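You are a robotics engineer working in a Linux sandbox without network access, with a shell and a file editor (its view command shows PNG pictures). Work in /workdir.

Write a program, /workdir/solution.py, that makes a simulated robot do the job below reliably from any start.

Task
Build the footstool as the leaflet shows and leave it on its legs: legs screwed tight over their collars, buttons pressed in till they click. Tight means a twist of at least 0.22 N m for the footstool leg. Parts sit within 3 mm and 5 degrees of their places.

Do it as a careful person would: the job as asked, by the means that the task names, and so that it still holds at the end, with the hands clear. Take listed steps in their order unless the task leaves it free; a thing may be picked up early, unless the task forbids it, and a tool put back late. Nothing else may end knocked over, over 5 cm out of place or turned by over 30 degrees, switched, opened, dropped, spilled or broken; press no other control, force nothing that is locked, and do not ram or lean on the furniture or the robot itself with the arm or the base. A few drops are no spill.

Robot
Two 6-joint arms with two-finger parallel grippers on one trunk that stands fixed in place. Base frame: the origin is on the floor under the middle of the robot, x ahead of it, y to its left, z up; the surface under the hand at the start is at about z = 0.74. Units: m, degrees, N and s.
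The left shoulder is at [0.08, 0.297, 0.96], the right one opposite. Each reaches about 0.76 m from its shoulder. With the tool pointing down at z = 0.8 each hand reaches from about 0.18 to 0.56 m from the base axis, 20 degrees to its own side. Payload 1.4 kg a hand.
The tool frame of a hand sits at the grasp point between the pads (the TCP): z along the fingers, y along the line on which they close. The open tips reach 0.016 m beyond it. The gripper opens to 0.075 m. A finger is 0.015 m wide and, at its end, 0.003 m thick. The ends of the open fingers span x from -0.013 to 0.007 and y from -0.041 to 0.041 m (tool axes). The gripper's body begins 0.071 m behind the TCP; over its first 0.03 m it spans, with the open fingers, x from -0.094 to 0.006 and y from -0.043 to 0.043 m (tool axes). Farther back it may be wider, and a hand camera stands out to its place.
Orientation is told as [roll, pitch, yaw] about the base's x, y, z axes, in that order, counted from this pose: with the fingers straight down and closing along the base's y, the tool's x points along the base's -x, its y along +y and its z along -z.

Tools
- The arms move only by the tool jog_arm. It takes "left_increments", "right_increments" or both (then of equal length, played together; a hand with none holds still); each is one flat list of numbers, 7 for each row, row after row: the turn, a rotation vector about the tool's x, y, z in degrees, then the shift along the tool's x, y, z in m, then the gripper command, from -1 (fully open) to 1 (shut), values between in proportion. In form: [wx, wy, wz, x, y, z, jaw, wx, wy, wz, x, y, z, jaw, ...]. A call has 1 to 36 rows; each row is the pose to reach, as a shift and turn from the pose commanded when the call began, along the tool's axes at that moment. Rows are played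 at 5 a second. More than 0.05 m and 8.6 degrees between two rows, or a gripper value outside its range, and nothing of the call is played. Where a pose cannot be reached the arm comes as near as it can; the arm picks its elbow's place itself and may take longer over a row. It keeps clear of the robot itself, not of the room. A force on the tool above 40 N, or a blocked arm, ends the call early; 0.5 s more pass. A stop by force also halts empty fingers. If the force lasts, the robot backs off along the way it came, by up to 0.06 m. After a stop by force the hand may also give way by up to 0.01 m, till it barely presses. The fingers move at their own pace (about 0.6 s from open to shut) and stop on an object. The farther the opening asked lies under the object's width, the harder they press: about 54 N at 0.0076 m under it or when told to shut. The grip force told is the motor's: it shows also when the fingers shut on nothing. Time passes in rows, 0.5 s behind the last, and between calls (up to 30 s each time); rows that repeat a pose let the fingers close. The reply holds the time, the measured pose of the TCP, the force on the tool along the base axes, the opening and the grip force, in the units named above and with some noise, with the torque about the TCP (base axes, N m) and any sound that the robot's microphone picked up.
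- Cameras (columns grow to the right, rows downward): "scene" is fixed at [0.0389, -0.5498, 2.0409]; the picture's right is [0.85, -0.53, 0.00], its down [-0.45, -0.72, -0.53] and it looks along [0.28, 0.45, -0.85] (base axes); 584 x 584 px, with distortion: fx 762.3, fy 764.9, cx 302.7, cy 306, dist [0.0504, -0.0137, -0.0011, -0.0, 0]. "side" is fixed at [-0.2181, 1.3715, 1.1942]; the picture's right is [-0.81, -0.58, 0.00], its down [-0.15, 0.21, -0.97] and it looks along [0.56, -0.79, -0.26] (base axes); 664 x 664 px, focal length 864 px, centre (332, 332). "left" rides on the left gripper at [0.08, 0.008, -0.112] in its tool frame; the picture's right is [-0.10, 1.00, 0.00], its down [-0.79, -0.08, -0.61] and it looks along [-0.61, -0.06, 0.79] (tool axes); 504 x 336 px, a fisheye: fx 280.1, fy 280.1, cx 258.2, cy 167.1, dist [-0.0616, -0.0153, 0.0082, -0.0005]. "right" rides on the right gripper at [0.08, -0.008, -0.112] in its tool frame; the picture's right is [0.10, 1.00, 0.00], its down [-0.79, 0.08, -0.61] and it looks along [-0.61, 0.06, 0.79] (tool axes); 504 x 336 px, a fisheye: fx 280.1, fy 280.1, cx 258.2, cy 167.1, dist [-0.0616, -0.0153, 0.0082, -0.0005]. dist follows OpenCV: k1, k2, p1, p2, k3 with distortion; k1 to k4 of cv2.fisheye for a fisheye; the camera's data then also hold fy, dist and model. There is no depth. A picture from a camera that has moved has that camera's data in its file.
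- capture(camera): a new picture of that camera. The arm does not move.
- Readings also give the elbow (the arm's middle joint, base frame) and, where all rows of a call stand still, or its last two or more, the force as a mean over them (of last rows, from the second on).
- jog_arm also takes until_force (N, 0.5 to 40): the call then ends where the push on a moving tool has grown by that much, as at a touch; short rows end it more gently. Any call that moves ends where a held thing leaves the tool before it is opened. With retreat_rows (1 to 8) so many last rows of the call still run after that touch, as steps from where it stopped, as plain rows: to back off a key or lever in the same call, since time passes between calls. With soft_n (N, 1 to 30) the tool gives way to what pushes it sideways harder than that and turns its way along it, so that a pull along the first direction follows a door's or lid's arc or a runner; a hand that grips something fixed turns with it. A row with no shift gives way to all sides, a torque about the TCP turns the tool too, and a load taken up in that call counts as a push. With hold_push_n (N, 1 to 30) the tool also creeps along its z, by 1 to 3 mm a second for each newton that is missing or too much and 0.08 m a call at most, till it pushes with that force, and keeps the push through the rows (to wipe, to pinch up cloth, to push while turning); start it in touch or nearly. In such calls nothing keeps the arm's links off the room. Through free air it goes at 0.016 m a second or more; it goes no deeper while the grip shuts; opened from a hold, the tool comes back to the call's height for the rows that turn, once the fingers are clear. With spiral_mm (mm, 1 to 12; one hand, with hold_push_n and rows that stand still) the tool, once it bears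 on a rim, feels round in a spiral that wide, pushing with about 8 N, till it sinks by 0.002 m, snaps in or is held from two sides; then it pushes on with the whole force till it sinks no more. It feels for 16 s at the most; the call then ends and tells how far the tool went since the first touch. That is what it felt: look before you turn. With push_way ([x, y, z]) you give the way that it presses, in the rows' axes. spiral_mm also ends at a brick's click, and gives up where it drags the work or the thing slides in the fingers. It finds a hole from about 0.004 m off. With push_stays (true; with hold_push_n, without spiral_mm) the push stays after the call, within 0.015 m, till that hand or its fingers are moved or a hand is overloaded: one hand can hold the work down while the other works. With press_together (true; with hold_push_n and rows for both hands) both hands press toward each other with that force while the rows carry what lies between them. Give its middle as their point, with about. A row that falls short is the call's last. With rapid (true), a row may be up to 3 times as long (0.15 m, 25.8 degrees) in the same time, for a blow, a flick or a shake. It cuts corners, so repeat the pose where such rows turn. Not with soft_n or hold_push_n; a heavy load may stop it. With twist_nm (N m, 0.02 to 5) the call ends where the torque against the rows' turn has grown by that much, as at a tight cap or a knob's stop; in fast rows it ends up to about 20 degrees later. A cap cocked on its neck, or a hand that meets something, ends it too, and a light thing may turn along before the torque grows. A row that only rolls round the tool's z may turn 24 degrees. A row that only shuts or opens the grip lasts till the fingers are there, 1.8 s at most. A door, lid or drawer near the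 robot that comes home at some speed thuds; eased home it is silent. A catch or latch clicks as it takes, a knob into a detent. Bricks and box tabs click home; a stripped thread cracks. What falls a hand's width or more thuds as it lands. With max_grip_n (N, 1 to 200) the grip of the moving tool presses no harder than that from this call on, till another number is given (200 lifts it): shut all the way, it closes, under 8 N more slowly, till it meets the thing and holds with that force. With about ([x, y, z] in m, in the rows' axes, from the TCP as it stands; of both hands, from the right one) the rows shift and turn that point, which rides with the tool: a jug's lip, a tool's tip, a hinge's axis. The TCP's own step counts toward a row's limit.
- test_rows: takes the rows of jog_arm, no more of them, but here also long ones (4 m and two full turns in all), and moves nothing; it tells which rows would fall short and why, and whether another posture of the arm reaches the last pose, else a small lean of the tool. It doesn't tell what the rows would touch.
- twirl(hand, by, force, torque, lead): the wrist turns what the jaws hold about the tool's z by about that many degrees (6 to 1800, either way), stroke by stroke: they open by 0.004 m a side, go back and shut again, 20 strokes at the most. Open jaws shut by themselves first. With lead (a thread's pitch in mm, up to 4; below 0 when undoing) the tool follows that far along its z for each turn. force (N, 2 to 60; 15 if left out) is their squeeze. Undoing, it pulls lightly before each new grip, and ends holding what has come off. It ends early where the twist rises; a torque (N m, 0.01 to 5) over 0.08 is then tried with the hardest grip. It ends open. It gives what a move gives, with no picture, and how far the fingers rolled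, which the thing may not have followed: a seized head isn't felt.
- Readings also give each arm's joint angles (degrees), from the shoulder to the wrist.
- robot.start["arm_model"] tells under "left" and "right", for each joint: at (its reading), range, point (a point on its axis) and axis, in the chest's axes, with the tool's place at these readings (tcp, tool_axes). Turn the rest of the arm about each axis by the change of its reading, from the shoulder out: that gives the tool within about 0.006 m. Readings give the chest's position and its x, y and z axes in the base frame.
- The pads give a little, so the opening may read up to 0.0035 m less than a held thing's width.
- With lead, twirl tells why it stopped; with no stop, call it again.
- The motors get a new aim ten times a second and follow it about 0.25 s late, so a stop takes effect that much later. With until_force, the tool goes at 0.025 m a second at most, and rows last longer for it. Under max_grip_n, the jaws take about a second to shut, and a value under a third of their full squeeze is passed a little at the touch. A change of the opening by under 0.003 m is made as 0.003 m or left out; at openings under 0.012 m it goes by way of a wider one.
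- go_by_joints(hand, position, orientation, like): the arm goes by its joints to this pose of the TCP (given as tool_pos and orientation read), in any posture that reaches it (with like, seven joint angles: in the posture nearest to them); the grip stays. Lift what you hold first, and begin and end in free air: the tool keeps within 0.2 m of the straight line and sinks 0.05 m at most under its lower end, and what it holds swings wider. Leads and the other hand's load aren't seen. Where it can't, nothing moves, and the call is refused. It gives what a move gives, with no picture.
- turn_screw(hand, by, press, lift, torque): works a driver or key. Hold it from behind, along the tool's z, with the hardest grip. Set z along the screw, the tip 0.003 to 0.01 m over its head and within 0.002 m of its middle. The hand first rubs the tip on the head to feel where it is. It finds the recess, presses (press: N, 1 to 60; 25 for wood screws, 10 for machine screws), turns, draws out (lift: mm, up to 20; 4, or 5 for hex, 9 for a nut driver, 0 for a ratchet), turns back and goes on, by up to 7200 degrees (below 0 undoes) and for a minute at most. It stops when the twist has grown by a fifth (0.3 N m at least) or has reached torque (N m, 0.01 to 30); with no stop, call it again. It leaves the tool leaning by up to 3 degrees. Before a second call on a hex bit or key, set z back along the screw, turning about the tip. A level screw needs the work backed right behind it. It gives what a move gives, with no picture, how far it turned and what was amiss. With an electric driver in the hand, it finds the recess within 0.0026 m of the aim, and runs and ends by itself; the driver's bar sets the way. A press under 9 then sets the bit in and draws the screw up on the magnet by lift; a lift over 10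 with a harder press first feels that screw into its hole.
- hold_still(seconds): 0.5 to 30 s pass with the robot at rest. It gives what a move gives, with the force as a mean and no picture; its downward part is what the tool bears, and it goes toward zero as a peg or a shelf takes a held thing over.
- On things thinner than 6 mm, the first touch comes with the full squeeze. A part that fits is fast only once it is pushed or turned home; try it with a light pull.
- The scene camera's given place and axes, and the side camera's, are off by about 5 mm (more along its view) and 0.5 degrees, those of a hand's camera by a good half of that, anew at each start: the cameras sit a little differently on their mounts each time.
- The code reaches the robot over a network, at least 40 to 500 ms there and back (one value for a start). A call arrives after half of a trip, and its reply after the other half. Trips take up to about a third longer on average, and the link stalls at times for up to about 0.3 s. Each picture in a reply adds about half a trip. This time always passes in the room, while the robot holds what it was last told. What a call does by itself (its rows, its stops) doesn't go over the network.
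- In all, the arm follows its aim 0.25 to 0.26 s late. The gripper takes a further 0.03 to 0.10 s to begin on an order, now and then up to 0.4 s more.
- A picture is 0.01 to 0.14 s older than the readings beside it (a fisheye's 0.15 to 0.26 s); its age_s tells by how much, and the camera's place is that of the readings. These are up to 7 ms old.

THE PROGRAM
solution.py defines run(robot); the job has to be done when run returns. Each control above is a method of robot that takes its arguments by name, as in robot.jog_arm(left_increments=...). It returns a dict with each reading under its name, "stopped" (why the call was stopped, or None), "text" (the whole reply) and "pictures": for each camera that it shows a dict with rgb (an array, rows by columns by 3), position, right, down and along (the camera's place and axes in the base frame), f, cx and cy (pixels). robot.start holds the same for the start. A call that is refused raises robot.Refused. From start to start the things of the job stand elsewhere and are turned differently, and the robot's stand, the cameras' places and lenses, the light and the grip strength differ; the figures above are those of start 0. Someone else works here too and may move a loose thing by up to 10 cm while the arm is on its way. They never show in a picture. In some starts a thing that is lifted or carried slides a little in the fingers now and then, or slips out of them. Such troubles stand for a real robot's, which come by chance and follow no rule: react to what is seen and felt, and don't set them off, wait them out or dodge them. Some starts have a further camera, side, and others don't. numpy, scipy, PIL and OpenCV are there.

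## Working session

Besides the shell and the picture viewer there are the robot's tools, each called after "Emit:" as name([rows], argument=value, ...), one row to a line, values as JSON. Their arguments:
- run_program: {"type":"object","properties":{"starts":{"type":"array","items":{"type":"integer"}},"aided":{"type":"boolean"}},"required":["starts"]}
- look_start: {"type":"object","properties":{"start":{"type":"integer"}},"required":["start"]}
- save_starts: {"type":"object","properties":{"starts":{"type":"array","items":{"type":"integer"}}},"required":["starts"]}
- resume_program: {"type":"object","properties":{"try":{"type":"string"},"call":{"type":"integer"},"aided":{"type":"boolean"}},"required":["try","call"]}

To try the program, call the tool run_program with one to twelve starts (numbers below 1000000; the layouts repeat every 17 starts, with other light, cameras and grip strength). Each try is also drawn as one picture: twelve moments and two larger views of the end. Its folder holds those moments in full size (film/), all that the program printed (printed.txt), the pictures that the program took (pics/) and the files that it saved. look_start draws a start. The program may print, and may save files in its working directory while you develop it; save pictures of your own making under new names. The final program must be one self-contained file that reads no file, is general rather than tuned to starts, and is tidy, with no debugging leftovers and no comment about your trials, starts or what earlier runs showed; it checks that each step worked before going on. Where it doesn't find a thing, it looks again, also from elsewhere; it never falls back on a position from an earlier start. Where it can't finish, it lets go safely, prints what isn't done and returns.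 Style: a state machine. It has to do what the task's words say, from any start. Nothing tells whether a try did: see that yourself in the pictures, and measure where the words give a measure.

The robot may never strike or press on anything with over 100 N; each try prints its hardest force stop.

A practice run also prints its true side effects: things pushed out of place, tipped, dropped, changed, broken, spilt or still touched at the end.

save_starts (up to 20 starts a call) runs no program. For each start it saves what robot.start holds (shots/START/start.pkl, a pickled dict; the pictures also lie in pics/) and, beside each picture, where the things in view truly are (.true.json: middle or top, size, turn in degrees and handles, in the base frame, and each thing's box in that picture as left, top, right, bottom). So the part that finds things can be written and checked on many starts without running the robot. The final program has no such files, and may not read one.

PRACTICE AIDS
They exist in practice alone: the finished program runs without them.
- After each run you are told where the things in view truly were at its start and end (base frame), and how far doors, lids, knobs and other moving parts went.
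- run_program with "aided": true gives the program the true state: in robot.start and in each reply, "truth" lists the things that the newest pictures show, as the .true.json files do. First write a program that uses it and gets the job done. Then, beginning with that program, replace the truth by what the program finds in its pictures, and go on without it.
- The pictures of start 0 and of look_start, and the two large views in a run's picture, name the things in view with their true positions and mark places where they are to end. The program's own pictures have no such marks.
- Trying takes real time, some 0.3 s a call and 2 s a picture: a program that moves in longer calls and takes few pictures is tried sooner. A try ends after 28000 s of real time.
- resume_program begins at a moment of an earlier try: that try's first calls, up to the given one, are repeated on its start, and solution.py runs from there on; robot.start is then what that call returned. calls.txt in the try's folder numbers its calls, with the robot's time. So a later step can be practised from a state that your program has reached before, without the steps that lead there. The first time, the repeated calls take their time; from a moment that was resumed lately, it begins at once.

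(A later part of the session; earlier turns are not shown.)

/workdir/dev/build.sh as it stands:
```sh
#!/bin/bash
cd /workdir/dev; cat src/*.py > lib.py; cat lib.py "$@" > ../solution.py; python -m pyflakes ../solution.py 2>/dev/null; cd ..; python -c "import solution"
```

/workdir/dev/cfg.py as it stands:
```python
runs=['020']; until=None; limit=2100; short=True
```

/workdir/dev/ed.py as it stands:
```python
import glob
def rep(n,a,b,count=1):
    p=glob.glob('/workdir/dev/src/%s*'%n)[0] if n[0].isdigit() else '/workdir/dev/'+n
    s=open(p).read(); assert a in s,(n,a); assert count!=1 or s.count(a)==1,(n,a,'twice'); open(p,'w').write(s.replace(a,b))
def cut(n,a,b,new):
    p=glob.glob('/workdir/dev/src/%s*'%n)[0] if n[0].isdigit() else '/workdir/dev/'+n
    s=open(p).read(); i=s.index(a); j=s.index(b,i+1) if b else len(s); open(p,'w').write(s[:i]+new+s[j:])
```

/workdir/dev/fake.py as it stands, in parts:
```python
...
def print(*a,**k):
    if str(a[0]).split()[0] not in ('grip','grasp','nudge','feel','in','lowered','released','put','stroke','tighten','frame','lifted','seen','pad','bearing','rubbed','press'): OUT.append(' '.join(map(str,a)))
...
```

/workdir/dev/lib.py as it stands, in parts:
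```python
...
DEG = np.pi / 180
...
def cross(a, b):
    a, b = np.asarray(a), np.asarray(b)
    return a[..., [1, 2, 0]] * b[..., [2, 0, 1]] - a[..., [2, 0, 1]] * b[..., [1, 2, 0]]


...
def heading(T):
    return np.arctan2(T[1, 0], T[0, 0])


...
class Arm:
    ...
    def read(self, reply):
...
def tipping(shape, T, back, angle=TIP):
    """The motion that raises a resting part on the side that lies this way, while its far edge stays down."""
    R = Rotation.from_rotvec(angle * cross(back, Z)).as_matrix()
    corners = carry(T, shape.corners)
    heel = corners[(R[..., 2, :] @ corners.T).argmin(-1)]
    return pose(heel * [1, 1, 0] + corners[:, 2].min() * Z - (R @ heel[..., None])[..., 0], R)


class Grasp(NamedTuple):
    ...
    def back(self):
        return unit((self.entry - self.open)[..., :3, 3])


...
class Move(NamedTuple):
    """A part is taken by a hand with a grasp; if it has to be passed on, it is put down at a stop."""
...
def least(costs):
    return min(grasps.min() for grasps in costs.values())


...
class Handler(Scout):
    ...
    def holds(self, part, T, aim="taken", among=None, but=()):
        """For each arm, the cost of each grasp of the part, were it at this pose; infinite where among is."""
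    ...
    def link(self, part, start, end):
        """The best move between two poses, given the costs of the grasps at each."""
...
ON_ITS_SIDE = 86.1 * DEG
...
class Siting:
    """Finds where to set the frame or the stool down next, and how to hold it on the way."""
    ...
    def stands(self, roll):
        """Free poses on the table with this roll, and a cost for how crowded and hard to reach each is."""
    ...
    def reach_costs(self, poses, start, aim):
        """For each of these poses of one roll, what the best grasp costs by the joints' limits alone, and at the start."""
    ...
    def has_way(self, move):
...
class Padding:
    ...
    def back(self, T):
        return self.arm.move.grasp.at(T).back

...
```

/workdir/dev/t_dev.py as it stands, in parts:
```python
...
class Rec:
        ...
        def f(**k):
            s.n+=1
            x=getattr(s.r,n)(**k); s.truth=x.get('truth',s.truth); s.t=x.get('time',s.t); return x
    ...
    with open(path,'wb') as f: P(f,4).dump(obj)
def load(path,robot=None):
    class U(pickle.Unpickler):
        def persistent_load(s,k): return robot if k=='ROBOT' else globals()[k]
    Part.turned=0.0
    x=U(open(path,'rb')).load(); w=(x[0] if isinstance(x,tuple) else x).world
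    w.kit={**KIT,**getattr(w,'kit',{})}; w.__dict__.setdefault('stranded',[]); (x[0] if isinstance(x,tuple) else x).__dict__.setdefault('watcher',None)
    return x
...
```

```bash
cd /workdir/dev && cat src/40_arm.py src/55_scout.py; cat jobs.py | head -30
```

```text
# ---------------------------------------------------------------- moving an arm

STIFFNESS = np.array([80.0, 80.0, 80.0, 10.0, 10.0, 10.0])
FRICTION = np.array([0.25, 1.1, 1.0, 0.62, 0.58, 0.64]) * DEG
SAG = np.array([0, 0, -0.2, 0.05, 0, 0.1]) * DEG
NIP = np.array([0, 0, -0.009])


class Arm:
    """One arm. Postures are true joint angles; the aims sent allow for errors, friction and load."""

    def __init__(self, robot, side):
        self.robot, self.side = robot, side
        self.heard = []
        self.read(robot.start)
        self.aim, self.jaw = self.q.copy(), OPEN
        self.in_step = False
        self.slack, self.way = np.zeros(6), np.zeros(6)
        self.sag, self.friction = SAG.copy(), FRICTION.copy()
        self.burden, self.burden_at = np.zeros(3), NIP
        self.held = self.move = self.origin = None
        self.greys = []
        picture = robot.start["pictures"].get(side) or robot.capture(camera=side)["pictures"][side]
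        u, _, vt = np.linalg.svd(np.array([picture["right"], picture["down"], picture["along"]]).T)
        self.errors = Errors(side, inv(forward(side, self.q)) @ pose(picture["position"], u @ vt))

    def read(self, reply):
        side, sign = self.side, SIDE[self.side]
        j = reply[side + "_joint angles"]
        q = np.array([-sign * j[0], j[1], j[3] - 90, j[4] - 90, sign * (j[5] - 90), sign * j[6]]) * DEG
        told = pose(reply[side + "_tool_pos"],
                    Rotation.from_euler("xyz", reply[side + "_orientation"], degrees=True).as_matrix())
        weights = np.repeat([5.0, 0.75], 3)
        A = jacobian(side, q) * weights[:, None]
        self.q = q + np.linalg.solve(A.T @ A + np.eye(6), A.T @ (gap(forward(side, q), told) * weights))
        self.opening = reply[side + "_grip_width"]
        self.force = np.array(reply[side + "_contact_force"])
        self.torque = np.array(reply[side + "_ft_torque"])
        self.reply = reply
        if reply.get("heard"):
            self.heard.append(str(reply["heard"]))
            print("HEARD", reply["heard"])  # DEV

    def load_torques(self, q=None):
        """What the outer force that the hand is meant to bear puts on the joints."""
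        q = self.q if q is None else q
        if not self.burden.any():
            return np.zeros(6)
        q = q + self.errors.values[Errors.ZERO]
        return self.burden @ jacobian(self.side, q, carry(forward(self.side, q), self.burden_at))[:3]

    @property
    def posture(self):
        return self.errors.joints(self.q, self.slack, self.load_torques())

    @property
    def pose(self):
        return self.hand_at(self.posture)

    def hand_at(self, posture):
        return self.errors.stand() @ forward(self.side, posture)

    def reach(self, T):
        return inverse(self.side, inv(self.errors.stand()) @ T)

    def room(self, posture, weight=np.zeros(3), at=NIP):
        """How far from the joints' limits a posture is, and the aim that would bear a weight in it."""
        q = posture - self.errors.values[Errors.ZERO]
        if norm(weight) < 2:
            return joint_room(q)
        T, places, axes, _ = chain(self.side, posture)
        point = T[..., :3, 3] + (T[..., :3, :3] @ at[..., None])[..., 0]
        torques = np.sum(axes * cross(point[..., None, :] - places, weight), -1)
        return np.minimum(joint_room(q), joint_room(q - torques / STIFFNESS) + 2 * DEG)

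    def clicked(self):
        return any(word in sound for sound in self.heard for word in ("snap", "click"))

    def pace(self):
        """A heavy load is moved slowly."""
        return 1 - 0.6 * ramp(norm(self.burden), 1, 6)

    def look(self):
        return View(self.robot.capture(camera=self.side)["pictures"][self.side], self)

    def send(self, aims, jaws, **options):
        """Play joint aims as rows, split where they are too far apart."""
        self.regain_step()
        rows, last, length = [], self.aim, 3 if options.get("rapid") else 1
        for aim, jaw in zip(np.clip(aims, JOINT_LOW, JOINT_HIGH), jaws):
            step = gap(forward(self.side, last), forward(self.side, aim))
            count = int(max(norm(step[:3]) / 0.047, norm(step[3:]) / (8 * DEG)) / length) + 1
            rows += [(q, jaw) for q in np.linspace(last, aim, count + 1)[1:]]
            last = aim
        while rows:
            back, numbers = inv(forward(self.side, self.aim)), []
            while rows and len(numbers) < 36 * 7:
                self.aim, self.jaw = rows.pop(0)
                step = back @ forward(self.side, self.aim)
                numbers += [*(rotvec(step[:3, :3]) * TOOL_AXES / DEG), *(step[:3, 3] * TOOL_AXES),
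                            np.clip(1 - 2 * self.jaw / OPEN, -1, 1)]
            self.read(self.robot.jog_arm(**{self.side + "_increments": [float(v) for v in numbers]}, **options))
            if self.reply["stopped"] or "out of reach" in self.reply["text"]:
                print("STOP", [l for l in self.reply["text"].split("\n") if not l.startswith(("left_", "right_", "chest"))], self.q / DEG, self.aim / DEG, self.force)  # DEV
                self.lose_step()
                if "torque grew" in str(self.reply["stopped"]):
                    return
                raise Trouble(f"the {self.side} arm was stopped: {self.reply['stopped'] or 'out of reach'}")

    def lose_step(self):
        self.aim, self.in_step = self.q + self.sag, False

    def regain_step(self):
        """After a call that ended at an aim of the robot's own choosing, set a known one."""
        if not self.in_step:
            aim = np.clip(self.q + self.sag, JOINT_LOW + DEG, JOINT_HIGH - DEG)
            T = forward(self.side, aim)
            with suppress(self.robot.Refused):
                self.read(self.robot.go_by_joints(
                    hand=self.side, position=T[:3, 3].tolist(), like=self.reply[self.side + "_joint angles"],
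                    orientation=Rotation.from_matrix(T[:3, :3]).as_euler("xyz", degrees=True).tolist()))
                self.aim, self.in_step = aim, True

    def follow(self, postures, rest=2, jaw=None, burden=None, free=True, **options):
        """Go through postures, a row each. In free air, learn how far each joint trails its aim."""
        jaws = np.broadcast_to(self.jaw if jaw is None else jaw, len(postures))
        burdens = np.linspace(self.burden, self.burden if burden is None else burden, len(postures) + 1)
        start = last = self.q
        aims, way = [], np.zeros(6)
        idle = self.aim + self.load_torques() / STIFFNESS - self.q - self.sag
        idle = np.clip(idle, -0.8 * self.friction, 0.8 * self.friction)
        for posture, self.burden in zip(postures, burdens[1:]):
            load = self.load_torques(posture - self.errors.values[Errors.ZERO])
            q = self.errors.readings(posture, self.slack, load)
            moving = np.abs(q - last) > 0.03 * DEG
            way, last = np.where(moving, np.sign(q - last), way), np.where(moving, q, last)
            aims.append(q + self.sag + np.where(way, way * self.friction, idle) - load / STIFFNESS)
        self.send(aims + aims[-1:] * rest, [*jaws] + [jaws[-1]] * rest, **options)
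        went = self.q - start
        far = np.abs(last - start) > 0.5 * DEG
        self.slack = np.where(far, way, np.clip(self.slack + went / (0.1 * DEG), -1, 1))
        if free and rest:
            short = np.clip(last - self.q, -DEG, DEG) * np.abs(way)
            turned = (way * self.way < 0) & ~far
            share = np.where(turned, 0.4, 0.1)
            self.friction = np.clip(self.friction + share * short * way, 0.4 * FRICTION, 1.6 * FRICTION)
            self.sag = np.clip(self.sag + (0.95 - share) * short, -3 * DEG, 3 * DEG)
        self.way = np.where(way != 0, way, self.way)

    def glide(self, T, step=0.012, partly=False, **options):
        """Go straight to a pose; if it need be reached only partly, as near as the joints allow."""
        start, zero = self.pose, self.errors.values[Errors.ZERO]
        way = gap(start, T)
        count = int(max(norm(way[:3]), 0.2 * norm(way[3:])) / step) + 1
        postures = self.reach(np.array([moved(start, way * (i + 1) / count) for i in range(count)]))
        if not np.isfinite(postures).all() or self.room(postures[-1]) < (-10 if partly else -1) * DEG:
            raise Trouble(f"the {self.side} arm cannot reach {np.round(T[:3, 3], 3)}")
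        self.follow(np.clip(postures, JOINT_LOW + zero, JOINT_HIGH + zero), **options)

    def miss(self, T, point=NIP):
        return carry(T, point) - carry(self.pose, point)

    def settle(self, T, within=2.5 * MM, point=NIP):
        for _ in range(3):
            if norm(self.miss(T, point)) > within:
                self.glide(T)

    def wrist_turn(self, point, way):
        """The turn of the wrist's joints that shifts a point of the hand this way, seen from above."""
        posture = self.posture
        J = jacobian(self.side, posture, carry(forward(self.side, posture), point))[:2] * [0, 0, 0, 1, 1, 0]
        return way[..., :2] @ np.linalg.solve(J @ J.T + 0.03 ** 2 * np.eye(2), J)

    def nudge(self, point, goal, within=0.5 * MM):
        """Bring a point of the hand over a goal by the wrist alone, whose joints move most finely."""
        for _ in range(5):
            way = goal - carry(self.pose, point)
            print("  nudge", way / MM)  # DEV
            if norm(way[:2]) < within:
                break
            self.follow([self.posture + self.wrist_turn(point, 0.85 * way)])

    def grip(self, opening, **options):
        """Move the fingers alone."""
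        self.jaw = opening
        row = [0.0] * 6 + [float(np.clip(1 - 2 * opening / OPEN, -1, 1))]
        for _ in range(3):
            self.read(self.robot.jog_arm(**{self.side + "_increments": row}, **options))
            if self.reply["stopped"]:
                self.lose_step()
            if opening or self.reply[self.side + "_grip_force"] > 8:
                break

    def swing(self, *postures, pace=1.0, **options):
        """Go by the joints through these postures, starting and ending gently."""
        corners = [self.posture, *postures]
        path = np.vstack([np.linspace(a, b, 12) for a, b in zip(corners, corners[1:])])
        T = forward(self.side, path)
        turns = norm(rotvec(T[1:, :3, :3] @ T[:-1, :3, :3].transpose(0, 2, 1)))
        rows = np.max([norm(np.diff(T[:, :3, 3], axis=0)) / 0.04, turns / (6.8 * DEG),
                       np.abs(np.diff(path, axis=0)).max(1) / (12 * DEG)], 0)
        rows = np.r_[0, np.cumsum(rows / pace + 1e-9)]
        count = int(rows[-1]) + 2
        steps = np.minimum(1, np.minimum(np.arange(count) + 1.2, np.arange(count)[::-1] + 0.8) / 2)
        at = np.cumsum(steps) / steps.sum() * rows[-1]
        self.follow(np.array([np.interp(at, rows, joint) for joint in path.T]).T, **options)


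# ---------------------------------------------------------------- looking around

# Hand poses from which the whole table is seen: x, y, z, roll, pitch, yaw.
LOOKOUTS = {
    "right": [(0.32, -0.12, 0.97, 0, 0, 15), (0.42, -0.02, 0.95, -10, -5, 80), (0.5, -0.16, 0.96, 8, -25, 15),
              (0.42, -0.1, 0.96, 14, 5, -65), (0.4, -0.33, 0.97, 6, -3, -90), (0.25, -0.35, 0.98, 5, 8, 0),
              (0.42, -0.45, 0.96, -12, 5, 75), (0.49, -0.27, 0.95, -22, 0, 90)],
    "left": [(0.32, 0.08, 0.97, 0, 0, -25), (0.4, 0, 0.95, 8, 0, -85), (0.49, 0.1, 0.96, -8, -25, -35),
             (0.41, 0.36, 0.98, 12, 8, -95), (0.25, 0.33, 0.98, -5, 8, -5), (0.43, 0.16, 0.96, -14, 5, 70),
             (0.4, 0.46, 0.98, -8, -5, 85), (0.28, 0.58, 0.98, 12, 0, 10)]}
PARKED = {side: np.array([70 * sign, -10, 22, -20, 0, 0]) * DEG for side, sign in SIDE.items()}
ALL_ROUND = rz(np.arange(0, 360, 15) * DEG)
NUDGED = np.r_[MM, MM, 0, 0, 0, 0.5 * DEG]
SLID = np.r_[[MM] * 3, [2 * DEG] * 3]


def lookouts(arm):
    return [pose(row[:3], Rotation.from_euler("xyz", row[3:], degrees=True).as_matrix())
            for row in LOOKOUTS[arm.side]]


def stiff(arm, T, *burden):
    """A cost for hand poses near the joints' limits; infinite out of reach."""
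    room = arm.room(arm.reach(T), *burden)
    return np.where(room > 1.6 * DEG, np.exp(-np.abs(room) / (10 * DEG)) + 6 * ramp(room, 6 * DEG, 0), np.inf)


class Scout:
    """Moves the hands about and keeps the world up to date with what their cameras show."""

    def __init__(self, robot):
        self.arms = [Arm(robot, side) for side in LOOKOUTS]
        self.world = World(self.arms)
        self.dice = np.random.default_rng(0)
        self.last_known, self.watcher = [], None

    def survey(self):
        """Look over the table from well above it; learn the arms' errors and find the parts."""
        world, views = self.world, []
        self.arms[1].swing(PARKED[self.arms[1].side], jaw=OPEN)
        for arm in self.arms:
            own = []
            for T in lookouts(arm):
                arm.swing(inverse(arm.side, T), jaw=OPEN)
                own.append(arm.look())
            arm.swing(PARKED[arm.side])
            find_mount(arm, own)
            world.enter(arm.errors)
            views += own
        calibrate(world.belief, views)
        search = Search(world, views)
        search.find_table()
        for shapes in ((FRAME, RACK), (FRAME, RACK, PAD, SLAT, LEG)):
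            search.find(*shapes, least=0.62)
            for view in views:
                world.observe(view)
        search.find_fixtures()
        search.find_all()

    def look(self, arm, *wanted):
        """Take a picture. Tells whether it shows the wanted parts, if need be a little off their places."""
        world = self.world
        self.view = arm.look()
        before = keep_view(self, arm)  # DEV
        for holder in self.arms:
            if holder.held:
                world.doubt(holder.held, 0.25 * SLID)
        world.observe(self.view)
        for part in wanted:
            if part in self.view.missed:
                world.doubt(part, 5 * (NUDGED if part.bearer is None else SLID))
                world.match(self.view, part)
        log_view(self, arm, before)  # DEV
        return self.view.seen.keys() >= set(wanted)

    def park(self, arm):
        if norm(arm.posture - PARKED[arm.side]) > 12 * DEG:
            self.go(arm, PARKED[arm.side])

    def go(self, arm, posture, opening=None, **options):
        if arm.room(posture) <= 1.5 * DEG:
            raise Trouble(f"the {arm.side} arm cannot reach its goal")
        route = Space(self.world, arm).route(arm.posture, posture, max(arm.opening, opening or 0))
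        arm.swing(*route, jaw=opening, pace=arm.pace(), **options)

    def travel(self, arm, T, opening=None, **options):
        """Take a hand to a pose by a free way; the other arm, if idle, gets out of the way first."""
        for other in self.arms:
            if other not in (arm, self.watcher) and not other.held:
                self.park(other)
        self.go(arm, arm.reach(T), opening, **options)

    def rise(self, arm, by):
        arm.glide(Space(self.world, arm).way_off(arm.pose, by, arm.opening))

    def vantage(self, point, distance, earlier=(), shunned=()):
        """A hand and a free pose from which its camera sees a point, unlike the earlier poses."""
        R = np.vstack([ALL_ROUND @ ry(pitch * DEG) for pitch in (10, -10, -30, -45, -60, -75)])
        T = np.vstack([pose(point + (distance + more) * R[:, :, 2], R) for more in (0, 0.05, 0.1, 0.16)])
        costs = 1.5 * lean(T) ** 2 + 10 * norm(T[:, :3, 3] - point) + 0.2 * self.dice.random(len(T))
        for other in earlier:
            costs += 2 * ramp(norm((T - other) @ [-0.08, 0, 0.112, 1]), 0.16, 0)
        options = []
        for arm in (arm for arm in self.arms if not arm.held):
            postures = arm.reach(T)
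            space = Space(self.world, arm, alone=not any(a.held for a in self.arms))
            space.bodies += shunned
            free = space.room(postures, OPEN) > 0.03
            total = np.where(free, costs + stiff(arm, T) + 0.25 * norm(postures - arm.posture), np.inf)
            options.append((total.min(), arm, T[total.argmin()]))
        cost, arm, T = min(options, key=lambda option: option[0])
        if not np.isfinite(cost):
            raise Trouble(f"no hand can look at {np.round(point, 2)}")
        return arm, T

    def lose(self, part):
        print("lost sight of the", part)
        self.last_known.append(part.place * [1, 1, 0] + TABLE * Z)
        self.world.lose(part)

    def search_poses(self):
        """Where to look from: round the places where things were lost, then over the whole table."""
        for point in self.last_known[::-1]:
            earlier = []
            for _ in range(3):
                arm, T = self.vantage(point, 0.22, earlier)
                earlier.append(T)
                yield arm, T
        for arm in self.arms:
            for T in lookouts(arm):
                T = moved(T, self.dice.normal(0, 1, 6) * [0.02, 0.03, 0, 0.05, 0.05, 0.1])
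                if Space(self.world, arm, alone=True).room(arm.reach(T[None]), OPEN)[0] > 0.03:
                    yield arm, T

    def search(self, *shapes):
        """Look until no part of these shapes is missing, or there is nowhere left to look from."""
        views = []
        for arm, T in self.search_poses():
            self.travel(arm, T, OPEN)
            self.look(arm)
            views.append(self.view)
            if len(views) > 1:
                Search(self.world, views[-5:]).find_all(max(0.68, 0.9 - 0.04 * len(views)))
            if not any(map(self.world.missing, shapes)):
                break
        self.last_known = []
# post-survey jobs of all 17 layouts
import sys,os; sys.path.insert(0,'/workdir/dev')
os.chdir('/tmp')
exec(open('/workdir/dev/lib.py').read()); exec(open('/workdir/dev/t_dev.py').read()); print=builtins.print
def job_of(k,legs=False):
    j=load('/workdir/dev/jobs/%d.pkl'%k); w=j.world
    w.fixtures[1:]=[obstacle(prism(s.corners,TABLE,TABLE+.3,Z+.3*X)) for s,_ in w.fixtures[1:]]
    if legs:
        for sh in (COLLAR,LEG):
            for p,s in zip(w.of(sh),SEATS[sh]): w.put(p,j.frame,j.frame.pose@s,SEATED); p.fast=True
        w.unite(j.frame,STOOL)
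    return j
def plan_view(j,extra=(),hands=(),z=330):
    im=np.full((int(.85*z),int(1.45*z),3),255,np.uint8)
    def px(P): return np.int32(np.c_[(.9-P[:,1])*z,(.88-P[:,0])*z])
    def body(sh,T,c,t=1):
        for s in sh.solids: cv2.polylines(im,[cv2.convexHull(px(carry(T,s.corners)))],True,c,t)
    cv2.polylines(im,[cv2.convexHull(px(j.world.table.corners))],True,(200,150,100))
    for sh,T in j.world.bodies()+j.world.fixtures: body(sh,T,(0,0,0) if sh not in (FRAME,LEG,COLLAR) else (170,170,170))
    for sh,T,c in extra: body(sh,T,c)
    for T,c in hands: cv2.arrowedLine(im,*map(tuple,px(carry(T,[.166*Z,0*Z]))),c,2,tipLength=.2); cv2.circle(im,tuple(px(carry(T,[[-.08,0,.112]]))[0]),3,c,-1)
    for r in ROOT.values(): cv2.circle(im,tuple(px(r[None])[0]),6,(0,0,0))
    return im
def sheet(ims,cols=4):
    ims=list(ims)
    while len(ims)%cols: ims.append(ims[0]*0)
    cv2.imwrite('/workdir/view/a.png',np.vstack([np.hstack(ims[i:i+cols]) for i in range(0,len(ims),cols)]))
```

```bash
cd /workdir/dev && python - <<'E'
from ed import *
rep('t_dev.py',"def persistent_load(s,k): return robot if k=='ROBOT' else globals()[k]","def persistent_load(s,k): return robot if k=='ROBOT' else OldMove if k=='Move' else globals()[k]")
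rep('t_dev.py',"def load(path,robot=None):","class OldMove:\n    def __new__(c,*a): return Move(*a) if len(a)==6 else Move(np.inf)\ndef load(path,robot=None):")
E
bash build.sh t_dev.py; time BEGIN=turn_over UNTIL=slats python fake.py 1 4; cat /tmp/dry1.txt /tmp/dry4.txt | cut -c1-200 | head -50
```

```text
== turn_over cpu 0 t 0
Traceback (most recent call last):
  File "/workdir/dev/fake.py", line 44, in one
    try: im=dry(k,os.environ.get('UNTIL'),None,os.environ.get('BEGIN','clear_bench'))[1]
            ~~~^^^^^^^^^^^^^^^^^^^^^^^^^^^^^^^^^^^^^^^^^^^^^^^^^^^^^^^^^^^^^^^^^^^^^^
  File "/workdir/dev/fake.py", line 37, in dry
    try: j.run(begin)
         ~~~~~^^^^^^^
  File "<string>", line 2718, in run
  File "<string>", line 2845, in state_turn_over
  File "<string>", line 2495, in __init__
  File "<string>", line 2034, in holds
  File "<string>", line 1938, in cramped
  File "<string>", line 1923, in stages
  File "<string>", line 1864, in tipping
  File "scipy/spatial/transform/_rotation.pyx", line 1280, in scipy.spatial.transform._rotation.Rotation.from_rotvec
ValueError: Expected `rot_vec` to have shape (3,) or (N, 3), got (48, 2, 3)

== turn_over cpu 0 t 0
Traceback (most recent call last):
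  File "/workdir/dev/fake.py", line 44, in one
    try: im=dry(k,os.environ.get('UNTIL'),None,os.environ.get('BEGIN','clear_bench'))[1]
            ~~~^^^^^^^^^^^^^^^^^^^^^^^^^^^^^^^^^^^^^^^^^^^^^^^^^^^^^^^^^^^^^^^^^^^^^^
  File "/workdir/dev/fake.py", line 37, in dry
    try: j.run(begin)
         ~~~~~^^^^^^^
  File "<string>", line 2718, in run
  File "<string>", line 2845, in state_turn_over
  File "<string>", line 2495, in __init__
  File "<string>", line 2034, in holds
  File "<string>", line 1938, in cramped
  File "<string>", line 1923, in stages
  File "<string>", line 1864, in tipping
  File "scipy/spatial/transform/_rotation.pyx", line 1280, in scipy.spatial.transform._rotation.Rotation.from_rotvec
ValueError: Expected `rot_vec` to have shape (3,) or (N, 3), got (48, 2, 3)

real	0m0.511s
user	0m0.437s
sys	0m0.089s
```

```bash
cd /workdir/dev && sed -n 1,140p src/00_head.py; cat src/50_plan.py
```

```text
"""Builds the buttoned footstool: collars, legs, turn over, slats, pad, buttons.

Poses are 4 x 4 matrices in the base frame. A hand's frame sits at the grasp point
and equals the base's axes when the fingers point down: x away from its camera,
y along the line on which the fingers close, z toward the wrist.
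"""
import os
from contextlib import suppress
from itertools import islice
from typing import NamedTuple

os.environ.setdefault("OMP_NUM_THREADS", "1")
os.environ.setdefault("OPENBLAS_NUM_THREADS", "1")

import cv2
import numpy as np
from scipy.sparse.csgraph import dijkstra
from scipy.spatial.distance import cdist
from scipy.spatial.transform import Rotation

cv2.setNumThreads(1)

DEG = np.pi / 180
MM = 1e-3
TABLE = 0.74
OPEN = 0.075
X, Y, Z = np.eye(3)


class Trouble(Exception):
    """A step did not work out; the job looks again and goes on from what it sees."""


# ---------------------------------------------------------------- geometry

def turn(axis, angle):
    """Rotation matrices about the x, y or z axis (0, 1, 2) for one angle or many."""
    c, s = np.cos(angle), np.sin(angle)
    i, j = (axis + 1) % 3, (axis + 2) % 3
    R = np.zeros(np.shape(angle) + (3, 3))
    R[..., axis, axis] = 1
    R[..., i, i] = R[..., j, j] = c
    R[..., j, i], R[..., i, j] = s, -s
    return R


def rx(angle):
    return turn(0, angle)


def ry(angle):
    return turn(1, angle)


def rz(angle):
    return turn(2, angle)


def rot(vector):
    return cv2.Rodrigues(np.array(vector, float))[0]


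def rotvec(R):
    return Rotation.from_matrix(R).as_rotvec()


def norm(v):
    return np.sqrt(np.sum(np.square(v), -1))


def unit(v):
    return v / (norm(v)[..., None] + 1e-12)


def cross(a, b):
    a, b = np.asarray(a), np.asarray(b)
    return a[..., [1, 2, 0]] * b[..., [2, 0, 1]] - a[..., [2, 0, 1]] * b[..., [1, 2, 0]]


def wrap(angle, period=2 * np.pi):
    return (angle + period / 2) % period - period / 2


def pose(p=(0, 0, 0), R=np.eye(3)):
    T = np.zeros(np.broadcast_shapes(np.shape(p)[:-1], np.shape(R)[:-2]) + (4, 4))
    T[..., :3, :3], T[..., :3, 3], T[..., 3, 3] = R, p, 1
    return T


def inv(T):
    return np.linalg.inv(T)


def carry(T, points):
    """Points of a frame, seen from outside it."""
    return np.asarray(points, float) @ T[:3, :3].T + T[:3, 3]


def shifted(T, by):
    return pose(T[..., :3, 3] + by, T[..., :3, :3])


def moved(T, twist):
    """The pose shifted by twist[:3] and turned about its own origin by twist[3:]."""
    return pose(T[:3, 3] + twist[:3], rot(twist[3:]) @ T[:3, :3])


def gap(A, B):
    """The twist that takes pose A to pose B."""
    return np.r_[B[:3, 3] - A[:3, 3], rotvec(B[:3, :3] @ A[:3, :3].T)]


def lever(arm):
    """Matrix that refers a twist to a point that lies this far from its own."""
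    A = np.eye(6)
    A[:3, 3:] = cross(np.eye(3), arm).T
    return A


def heading(T):
    return np.arctan2(T[1, 0], T[0, 0])


def lean(T):
    return np.arccos(np.clip(T[..., 2, 2], -1, 1))


# ---------------------------------------------------------------- the arms as drawn

SIDE = {"left": 1.0, "right": -1.0}
ROOT = {name: np.array([0.06, 0.3 * sign, 0.96]) for name, sign in SIDE.items()}
LINKS = np.array([[0.02, 0, 0], [0, 0, 0.264], [0.245, 0, 0.06], [0, 0, -0.074],
                  [0, 0, 0], [-0.044, 0, -0.1663]])
JOINT_AXES = (2, 1, 1, 1, 0, 2)
JOINT_LOW = np.array([-140, -80, -66, -172, -83, -113]) * DEG
JOINT_HIGH = np.array([140, 113, 78, -5, 83, 113]) * DEG
TOOL_AXES = np.array([-1.0, 1.0, -1.0])


def chain(side, q):


# ---------------------------------------------------------------- keeping clear

# Balls that fill the robot's parts, in mm: x, y, z, radius. A finger's y counts from its inner face.
FINGER_BALLS = np.array([
    [-5.5, 1.7, -14.4, 1.7], [0, 1.7, -14.4, 1.7], [5.5, 1.7, -14.4, 1.7], [-5, 2.5, -4, 2.5], [3, 2.5, -4, 2.5],
    [11, 2.5, -4, 2.5], [-4, 3.3, 5, 3.3], [7, 3.3, 5, 3.3], [18, 3.3, 5, 3.3], [-3, 4.5, 16, 4.5],
    [11, 4.5, 16, 4.5], [25, 4.5, 16, 4.5], [0, 7, 29, 7], [15, 7, 29, 7], [30, 7, 29, 7],
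    [3, 10, 44, 10], [21, 10, 44, 10], [40, 10, 46, 10], [4, 13, 61, 13], [27, 13, 62, 13],
    [50, 13, 63, 13], [70, 10, 66, 10], [87, 7, 69, 7]]) * MM
HAND_BALLS = np.vstack([
    np.c_[grid([8, 44, 80], [-30, 0, 30], [86]), np.full(9, 17)],
    [[44, 0, 120, 38], [44, 0, 166, 42], [-5, 0, 128, 12], [-28, 0, 126, 10], [-50, 0, 124, 10],
     [-70, 0, 122, 12], [-87, 8, 120, 19], [-87, -8, 120, 19]]]) * MM
LINK_BALLS = (
    (1, np.array([[0, 0, z, 50] for z in (70, 135, 200, 264)]) * MM),
    (2, np.array([[x, 0, 60, 42] for x in (20, 65, 110, 155, 200, 245)]) * MM),
    (3, np.array([[62, 0, -74, 40], [40, 0, -30, 35]]) * MM))
LINK_COUNT = sum(len(balls) for _, balls in LINK_BALLS)
PLATFORM = Shape("platform", None, [block([-0.3, 0.169], both(0.45), [0.808, 0.866])], [np.zeros((0, 10))])
FAR = 0.06


def arm_balls(arm, postures, opening):
    """Middles of the balls that fill the arm, for each posture, and their radii; fingers first."""
    T, places, _, links = chain(arm.side, postures)
    finger = FINGER_BALLS + [0, opening / 2, 0, 0]
    groups = [(T[:, :3, :3], T[:, :3, 3], np.vstack([finger, finger * [1, -1, 1, 1], HAND_BALLS]))]
    groups += [(links[:, j], places[:, j], balls) for j, balls in LINK_BALLS]
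    middles = [balls[:, :3] @ R.transpose(0, 2, 1) + p[:, None] for R, p, balls in groups]
    return carry(arm.errors.stand(), np.hstack(middles)), np.concatenate([g[2][:, 3] for g in groups])


def room_around(middles, radii, bodies):
    """For each set of balls, how near it comes to any of the bodies; FAR at most."""
    room = np.full(middles.shape[:2], FAR)
    radii = np.broadcast_to(radii, room.shape)
    low, high = middles.min(1) - radii.max() - FAR, middles.max(1) + radii.max() + FAR
    for shape, T in bodies:
        corners = carry(T, shape.corners)
        least, most = corners.min(0), corners.max(0)
        sets = np.flatnonzero(np.all((low < most) & (high > least), 1))
        if len(sets):
            apart = np.maximum(least - middles[sets], middles[sets] - most).max(-1) - radii[sets]
            i, j = np.nonzero(apart < room[sets])
            i = sets[i]
            room[i, j] = np.minimum(room[i, j], shape.distance(carry(inv(T), middles[i, j])) - radii[i, j])
    return room.min(1)


def from_segment(points, a, b):
    share = np.clip(np.sum((points - a) * (b - a), -1) / norm(b - a) ** 2, 0, 1)
    return norm(points - a - share[..., None] * (b - a))


def ways_off(arm, T):
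    """Straight ways by which a hand may leave a pose, the more natural ones first."""
    inward, ahead, back = unit((ROOT[arm.side] - T[:3, 3]) * [1, 1, 0]), T[:3, 0], T[:3, 2]
    return unit(np.array([Z, Z + back, back, Z + inward, back - ahead, back + ahead, 0.2 * Z - ahead]))


class Space:
    """The room that one arm has, with everything else standing still."""

    def __init__(self, world, arm, but=(), alone=False):
        self.arm, self.other, self.burden = arm, None, (arm.burden, arm.burden_at)
        self.bodies = world.bodies(*but, *(part for item in (arm, *but) for part in world.family(item))) + world.fixtures
        if not alone:
            other = next(a for a in world.arms if a is not arm)
            self.other = arm_balls(other, other.posture[None], other.opening)
        self.load = np.vstack([np.zeros((0, 3))] + [carry(inv(arm.pose) @ part.pose, part.shape.skin)
                                                    for part in world.family(arm)])

    def room(self, postures, opening, load=True):
        """How near the arm, and what it carries, comes to anything in each posture."""
        reached = self.arm.room(postures, *self.burden * load) > 1.5 * DEG
        room = np.full(len(postures), -1.0)
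        if reached.any():
            middles, radii = arm_balls(self.arm, postures[reached], opening)
            apart = middles[..., 2] - TABLE
            if load and len(self.load):
                T = self.arm.hand_at(postures[reached])
                points = self.load @ T[:, :3, :3].transpose(0, 2, 1) + T[:, None, :3, 3]
                own = [(cdist(a, b[-LINK_COUNT:]) - radii[-LINK_COUNT:]).min(1) for a, b in zip(points, middles)]
                apart = np.hstack([np.minimum(points[..., 2] - TABLE, np.add(own, 0.017)), apart])
                middles, radii = np.hstack([points, middles]), np.r_[np.zeros(len(self.load)), radii]
            for end in (ROOT[self.arm.side] - 0.09 * Z, middles[:, 3 - LINK_COUNT, None]):
                own = from_segment(middles[:, :-LINK_COUNT], ROOT[self.arm.side], end) - 0.06
                apart[:, :-LINK_COUNT] = np.minimum(apart[:, :-LINK_COUNT], own)
            if self.other:
                between = cdist(middles.reshape(-1, 3), self.other[0][0]) - self.other[1] - 0.015
                apart = np.minimum(apart, between.min(1).reshape(apart.shape))
            room[reached] = np.minimum(room_around(middles, radii, self.bodies), (apart - radii).min(1))
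        return room

    def way_off(self, T, by, opening):
        """The pose this far from a given one whose straight way leaves the most room."""
        ways = by * ways_off(self.arm, T)
        rooms = [self.room(self.arm.reach(shifted(T, np.linspace(0.2, 1, 5)[:, None] * way)), opening) for way in ways]
        best = np.argmax([room.min() + 0.2 * room.mean() - 0.7 * MM * i for i, room in enumerate(rooms)])
        if rooms[best].min() > -1:
            return shifted(T, ways[best])
        return self.way_off(T, by / 2, opening) if by > 0.015 else T

    def passable(self, a, b, opening, caution):
        """Whether the way by the joints keeps its distance; less is asked near an end that has less."""
        postures = np.linspace(a, b, int(np.abs(b - a) @ [0.5, 0.4, 0.3, 0.2, 0.15, 0.1] / 0.02) + 3)
        places, room = forward(self.arm.side, postures)[:, :3, 3], self.room(postures, opening)
        asked = (room[[0, -1]] - 3 * MM + 0.15 * cdist(places, places[[0, -1]])).min(1)
        return np.all(room >= np.minimum(asked, caution * np.minimum(asked, 0.022)))

    def leads(self, posture, opening):
        """Postures by way of which the arm may get clear from this one."""
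        arm, T = self.arm, self.arm.hand_at(posture)
        leads = np.vstack([arm.reach(shifted(T, by * ways_off(arm, T))) for by in (0.04, 0.08, 0.13)]
                          + [posture - np.eye(6)[1] * raised * DEG for raised in (12, 24, 40)])
        return leads[self.room(leads, opening) > np.clip(0.7 * self.room(posture[None], opening), 0, 0.022)]

    def route(self, start, goal, opening, caution=1.0):
        """Postures that lead to the goal without touching anything, with narrower margins if need be."""
        arm = self.arm
        zero = arm.errors.values[Errors.ZERO]
        start = np.clip(start, JOINT_LOW + zero + 4 * DEG, JOINT_HIGH + zero - 2 * DEG)
        if self.passable(start, goal, opening, caution):
            return [goal]
        dice = np.random.default_rng(0)
        nodes = start + dice.choice([0, 0, 0.25, 0.5, 0.75, 1, 1], (500, 1)) * (goal - start)
        nodes += dice.uniform(0.1, 1, (500, 1)) * dice.normal([0, -12, -15, 0, 0, 0], [20, 20, 20, 25, 10, 20], (500, 6)) * DEG
        nodes = np.vstack([start, goal, self.leads(start, opening), self.leads(goal, opening),
                           nodes[self.room(nodes, opening) > 0.026][:120]])
        places = forward(arm.side, nodes)[:, :3, 3] * [1, 1, 1.6]
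        lengths = cdist(places, places) + 0.12 * cdist(nodes, nodes) + 0.03
        tested = set()
        for _ in range(300):
            before = dijkstra(lengths, indices=0, return_predecessors=True)[1]
            way = [1]
            while way[0] > 0:
                way.insert(0, before[way[0]])
            if way[0] < 0:
                break
            for a, b in zip(way, way[1:]):
                if (a, b) not in tested and not self.passable(nodes[a], nodes[b], opening, caution):
                    lengths[a, b] = lengths[b, a] = np.inf
                    lengths[[node for node in (a, b) if node > 1]] += 0.05
                    break
                tested.add((a, b))
            else:
                return list(nodes[way[1:]])
        if caution == 1 and not len(self.load):
            return self.route(start, goal, opening, 0.4)
        raise Trouble(f"the {arm.side} arm finds no free way")
```

```bash
cd /workdir/dev && python - <<'E'
from ed import *
rep('60',"R = Rotation.from_rotvec(angle * cross(back, Z)).as_matrix()","R = Rotation.from_rotvec(angle * cross(back, Z).reshape(-1, 3)).as_matrix().reshape(back.shape + (3,))")
E
bash build.sh t_dev.py; time BEGIN=turn_over UNTIL=slats python fake.py 1 4; cat /tmp/dry1.txt /tmp/dry4.txt | cut -c1-200 | head -50
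```

```text
== turn_over cpu 0 t 0
turn_over: there is no room to turn the stool over
turn_over: there is no room to turn the stool over
turn_over: there is no room to turn the stool over
turn_over: there is no room to turn the stool over
== end cpu 146 t 5
== turn_over cpu 0 t 0
turn_over: there is no room to turn the stool over
turn_over: there is no room to turn the stool over
turn_over: there is no room to turn the stool over
turn_over: there is no room to turn the stool over
== end cpu 130 t 5
real	2m38.127s
user	4m36.015s
sys	0m0.415s
```

```bash
cd /workdir/dev && sed -n 95,259p src/05_parts.py
```

```text
        return P[::3]

    def distance(self, P):
        return np.min([solid.distance(P) for solid in self.solids], 0)

    def outline(self, eye):
        """The edge points that face an eye, the way across each edge, and which lie on the contour."""
        # Where a disc's side is only a few pixels wide, the disc looks thinner than it is.
        thin = self.blurred and norm(eye[:2]) / norm(eye) ** 2 < 3.0
        P, a, b, rounding = np.split(np.vstack(self.blurred) if thin else self.edges, [3, 6, 9], 1)
        sight = unit(eye - P)
        front_a, front_b = np.sum(a * sight, 1), np.sum(b * sight, 1)
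        contour = (front_a > 0) != (front_b > 0)
        crease = (np.minimum(front_a, front_b) > 0.2) & (rounding[:, 0] < 1.5 * MM)
        out = unit(cross(cross(a, b), sight))
        out *= np.sign(np.sum(out * (a + b), 1))[:, None]
        shown = contour | crease
        P = P + np.where(contour[:, None], out, unit(a + b)) * rounding
        P, out, contour = P[shown], out[shown], contour[shown]
        if self.taper:
            low, high, r_low, r_high = self.taper
            slope = (r_high - r_low) / (high - low)
            k = (r_low + slope * (eye[2] - low)) / (norm(eye[:2]) + 1e-9)
            if abs(k) < 0.9:
                z = np.linspace(low, high, 41)[1::2, None]
                for angle in np.arctan2(eye[1], eye[0]) + np.arccos(k) * np.array([1, -1]):
                    way = rz(angle)[:, 0]
                    P = np.vstack([P, way * (r_low + slope * (z - low)) + z * Z])
                    out = np.vstack([out, np.tile(unit(way - slope * Z), (len(z), 1))])
                    contour = np.r_[contour, np.ones(len(z), bool)]
        return P, out, contour


class Assembly(Shape):
    """A shape with others fixed to it, each at its pose."""

    def __init__(self, name, main, pieces):
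        self.pieces = [(main, np.eye(4))] + pieces
        solids = [Solid(carry(T, solid.corners), solid.normals @ T[:3, :3].T)
                  for shape, T in self.pieces for solid in shape.solids if solid.radius > 0.02]
        super().__init__(name, main.colour, solids, [main.edges], main.holes, main.hole_radius)

    def skin_points(self):
        return np.vstack([carry(T, shape.skin) for shape, T in self.pieces])[::2]

    def outline(self, eye):
        rows = []
        for shape, T in self.pieces:
            P, out, contour = shape.outline(carry(inv(T), eye))
            rows.append((carry(T, P), out @ T[:3, :3].T, contour))
        return [np.concatenate(column) for column in zip(*rows)]


def both(half):
    return [-half, half]


# The frame's own z points up when the stool stands on its legs.
FRAME_HALF = 0.0125
BOLT_LENGTH = 0.02
BOLTS = grid(both(0.118), both(0.078), [-FRAME_HALF])
DOWEL_LENGTH = 0.007
DOWELS = np.array([[0.12, 0, 0], [-0.12, 0, 0], [0, 0.08, 0], [0, -0.08, 0]])
NOTCH_X, NOTCH_HALF, NOTCH_END, NOTCH_FLOOR = 0.05, 0.0205, 0.0805, 0.0005


def frame_shape():
    thick, bevel = both(FRAME_HALF), 0.8 * MM
    x, y, z = 0.1 + bevel, 0.06 + bevel, FRAME_HALF - bevel
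    solids = [block([s * 0.1, s * 0.14], both(0.1), thick) for s in (1, -1)]
    solids += [block(both(0.14), [s * 0.06, s * 0.1], thick) for s in (1, -1)]
    edges = [block_edges(both(0.14), both(0.1), thick, bevel, 0.005)]
    inner, outer = NOTCH_X - NOTCH_HALF, NOTCH_X + NOTCH_HALF
    for s in (1, -1):
        edges.append(straight([-0.1, s * y, -z], [0.1, s * y, -z], -Z, -s * Y, bevel))
        for up in (1, -1):
            edges.append(straight([s * x, -0.06, up * z], [s * x, 0.06, up * z], up * Z, -s * X, bevel))
        for a, b in ((-0.1, -outer), (-inner, inner), (outer, 0.1)):
            edges.append(straight([a, s * y, z], [b, s * y, z], Z, -s * Y, bevel))
    solids += [cone(-BOLT_LENGTH, 0, 0.004, 0.004, bolt) for bolt in BOLTS]
    return Shape("frame", "wood", solids, edges)


def slab(name, colour, x, y, z, rounding, dowels=(), **more):
    dowels = [cone(-z - DOWEL_LENGTH, -z, 0.004, 0.004, at) for at in dowels]
    return Shape(name, colour, [block(both(x), both(y), both(z))] + dowels,
                 [block_edges(both(x), both(y), both(z), rounding)], **more)


FRAME = frame_shape()
SLAT = slab("slat", "wood", 0.02, 0.08, 0.0055, 1.2 * MM)
PAD = slab("pad", "yellow", 0.1495, 0.11, 0.0235, 0.005, DOWELS, hole_radius=0.0045,
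           holes=grid(np.linspace(-0.095, 0.095, 4), both(0.04), [0.0235]))
RACK = slab("button rack", "walnut", 0.0512, 0.0997, 0.009, 1.2 * MM)
COLLAR = Shape("collar", "brass", [cone(-0.004, 0.004, 0.021, 0.021)],
               [rim(0.0211, 0.004, Z), rim(0.0211, -0.004, -Z)],
               blurred=[rim(0.0211, 0.004, Z), rim(0.0211, 0.004, -Z)])
LEG = Shape("leg", "wood", [cone(-0.065, 0.065, 0.02, 0.0125)],
            [rim(0.0168, -0.062, -Z, 28, 0.003), rim(0.0095, 0.0623, Z, 28, 0.003)],
            taper=(-0.065, 0.065, 0.02, 0.0125))
BUTTON = Shape("button", "yellow", [cone(-0.004, 0.004, 0.013, 0.013), cone(-0.018, 0, 0.003, 0.003)],
               [rim(0.0125, 0.0035, Z, 40, 0.0005), rim(0.0125, -0.0035, -Z, 40, 0.0005)],
               blurred=[rim(0.0111, 0.0, Z, 40, 0.002), rim(0.0109, -0.002, -Z, 40, 0.002)])
SEATS = {COLLAR: pose(BOLTS - 0.004 * Z, rx(np.pi)),
         LEG: pose(BOLTS - 0.073 * Z, rx(np.pi)),
         SLAT: pose(grid(both(NOTCH_X), [0], [NOTCH_FLOOR + 0.0055])),
         PAD: pose([(FRAME_HALF + 0.0235) * Z]),
         BUTTON: pose(PAD.holes + 0.007 * Z)}
STOOL = Assembly("stool", FRAME, [(LEG, seat) for seat in SEATS[LEG]])
FOOTSTOOL = Assembly("footstool", PAD, [(shape, inv(SEATS[PAD][0]) @ T) for shape, T in STOOL.pieces])


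class Part:
    """A thing on the table. Its pose is its own, or counted from the part or hand that bears it."""

    def __init__(self, shape, T):
        self.shape, self.local, self.bearer = shape, T, None
        self.misses = self.mishaps = 0
        self.fast, self.turned = False, 0.0

    def base(self):
        return np.eye(4) if self.bearer is None else self.bearer.pose

    @property
    def pose(self):
        return self.base() @ self.local

    @property
    def place(self):
        return self.pose[:3, 3]

    def correct(self, step):
        if step.any():
            self.local = moved(self.local, step)

    def __repr__(self):
        return f"{self.shape.name} at {np.round(self.place, 3).tolist()}"


# ---------------------------------------------------------------- the gripper as its camera sees it

# In mm, for the left hand fully open; the right hand is its mirror image.
FINGER_LINES = (
    (-1, [[-7.5, -37.5, -13.1], [-1.3, -37.5, -16.5], [8.5, -37.5, -10.8], [19, -37.5, 2.7],
          [27.4, -37.5, 14.8], [46, -37.5, 43.8]]),
    (-1, [[-7, -39.7, -14.1], [-7, -44.5, 12.2], [-7, -62.2, 56.4], [-7, -62.1, 61.8], [42.9, -61.1, 63]]),
    (1, [[-8.2, 37.5, -11.2], [-0.4, 37.5, -14.7], [10, 37.5, -9], [25.8, 37.5, 9], [36.1, 37.5, 33.8]]),
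    (1, [[-7, 40, -13.1], [-7, 45, 12.8], [-7, 60.2, 50.6], [-7, 60.4, 71.1], [47.5, 65.6, 67]]),
    (1, [[-7, 24.7, 64.2], [-7, 5.7, 64.3], [-7, 3, 65.3]]),
    (0, [[-0.2, -37, 71.1], [-0.8, -21.1, 71.1], [0.7, 1.4, 71.1]]))
GRIPPER_PATCHES = (
    (-1, FINGER_LINES[0][1] + [[60, -37.5, 66]] + FINGER_LINES[1][1][::-1]),
    (-1, [[-13.8, -37.5, 66.9], [-7.5, -37.5, -13.1]] + FINGER_LINES[1][1]),
    (1, FINGER_LINES[2][1] + [[60, 37.5, 66]] + FINGER_LINES[3][1][::-1]),
    (1, [[-16.9, 37.5, 71.2], [-8.2, 37.5, -11.2]] + FINGER_LINES[3][1]),
    (1, [[-7, 2.5, 64], [-7, 60, 64], [20, 60, 80], [20, 2.5, 80]]),
    (0, [[-1, -40, 71], [-1, 50, 71], [20, 72, 100], [20, 72, 130], [20, -60, 130], [20, -60, 100]]))


def on_gripper(side, opening, finger, corners, step, closed=False):
    """Points along a line on the gripper, in the hand's frame."""
    corners = np.array(corners + corners[:1] * closed) * MM
    points = np.vstack([np.linspace(a, b, int(norm(b - a) / step) + 1, endpoint=False)
                        for a, b in zip(corners, corners[1:])] + [corners[-1]])
    return (points + Y * finger * (opening - OPEN) / 2) * [1, SIDE[side], 1]
```

```bash
cd /workdir/dev && cat > /tmp/f1.py <<'E'
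exec(open('/workdir/dev/jobs.py').read())
k=int(sys.argv[1]); j=load('/workdir/dev/jobs/%d_turn_over.pkl'%k); f=j.frame
print(f.place, heading(f.pose)/DEG)
t=time.process_time(); s=Siting(j,f); g=s.grasps
for a in j.arms: print(a.side,[(r,c,round(s.start[a][r,c],1)) for r,c in zip(*np.nonzero(np.isfinite(s.start[a])))])
print('edge rows',np.flatnonzero(np.isfinite(s.edge_only[j.arms[0]][:,0])),'top',np.flatnonzero(np.isfinite(s.top_only[j.arms[0]][:,0])))
for roll in (0.0,ON_ITS_SIDE):
    P,c=s.stands(roll); print('stands',roll,len(P),np.sort(c)[:3],time.process_time()-t)
c2=s.reach_costs(P,s.edge_only,'taken'); print(np.isfinite(c2).sum(),np.sort(c+c2)[:5],time.process_time()-t)
for i in np.argsort(c+c2)[:200:20]:
    T=P[i]; end=j.holds(f,T,'put',s.start); m=j.link(f,s.start,end)
    print(T[:3,3],'%.0f'%(heading(T)/DEG),'%.1f %.1f'%(c[i],c2[i]),'link %.1f'%m.cost,'edge %.1f'%least(j.holds(f,T,among=s.edge_only)), np.isfinite(m.cost) and s.has_way(m._replace(stop=T)))
E
python /tmp/f1.py 1
```

```text
[0.39 0.16 0.75] -112.50000004707184
right []
left [(np.int64(0), np.int64(0), np.float64(0.6)), (np.int64(1), np.int64(0), np.float64(0.9)), (np.int64(24), np.int64(0), np.float64(0.6)), (np.int64(25), np.int64(0), np.float64(0.9))]
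edge rows [ 2  3  4  5  6  7  8  9 10 11 12 26 27 28 29 30 31 32 33 34 35 36] top [13 14 15 16 17 18 19 20 21 22 23 37 38 39 40 41 42 43 44 45 46 47]
stands 0.0 0 [] 0.10708724800000002
stands 1.5027284859671177 553 [1.26 1.29 1.29] 0.25841504000000004
308 [2.08 2.09 2.09 2.09 2.1 ] 0.4438618369999999
[0.44 0.16 0.84] 38 1.5 0.6 link 1.4 edge 0.6 False
[0.44 0.23 0.84] 112 1.5 0.6 link 1.5 edge 0.6 False
[0.42 0.16 0.84] 38 1.6 0.6 link 1.5 edge 0.6 False
[0.46 0.14 0.84] 38 1.4 0.8 link 1.4 edge 0.8 False
[0.49 0.19 0.84] 120 1.9 0.4 link 1.8 edge 0.4 False
[0.51 0.26 0.84] 128 1.8 0.5 link 1.7 edge 0.5 False
[0.39 0.23 0.84] 112 1.9 0.5 link 1.7 edge 0.5 False
[0.39 0.21 0.84] 105 1.8 0.7 link 1.7 edge 0.7 False
[0.39 0.21 0.84] 38 2.1 0.4 link 1.8 edge 0.4 False
[0.46 0.26 0.84] 112 1.5 1.3 link 1.4 edge 1.3 False
```

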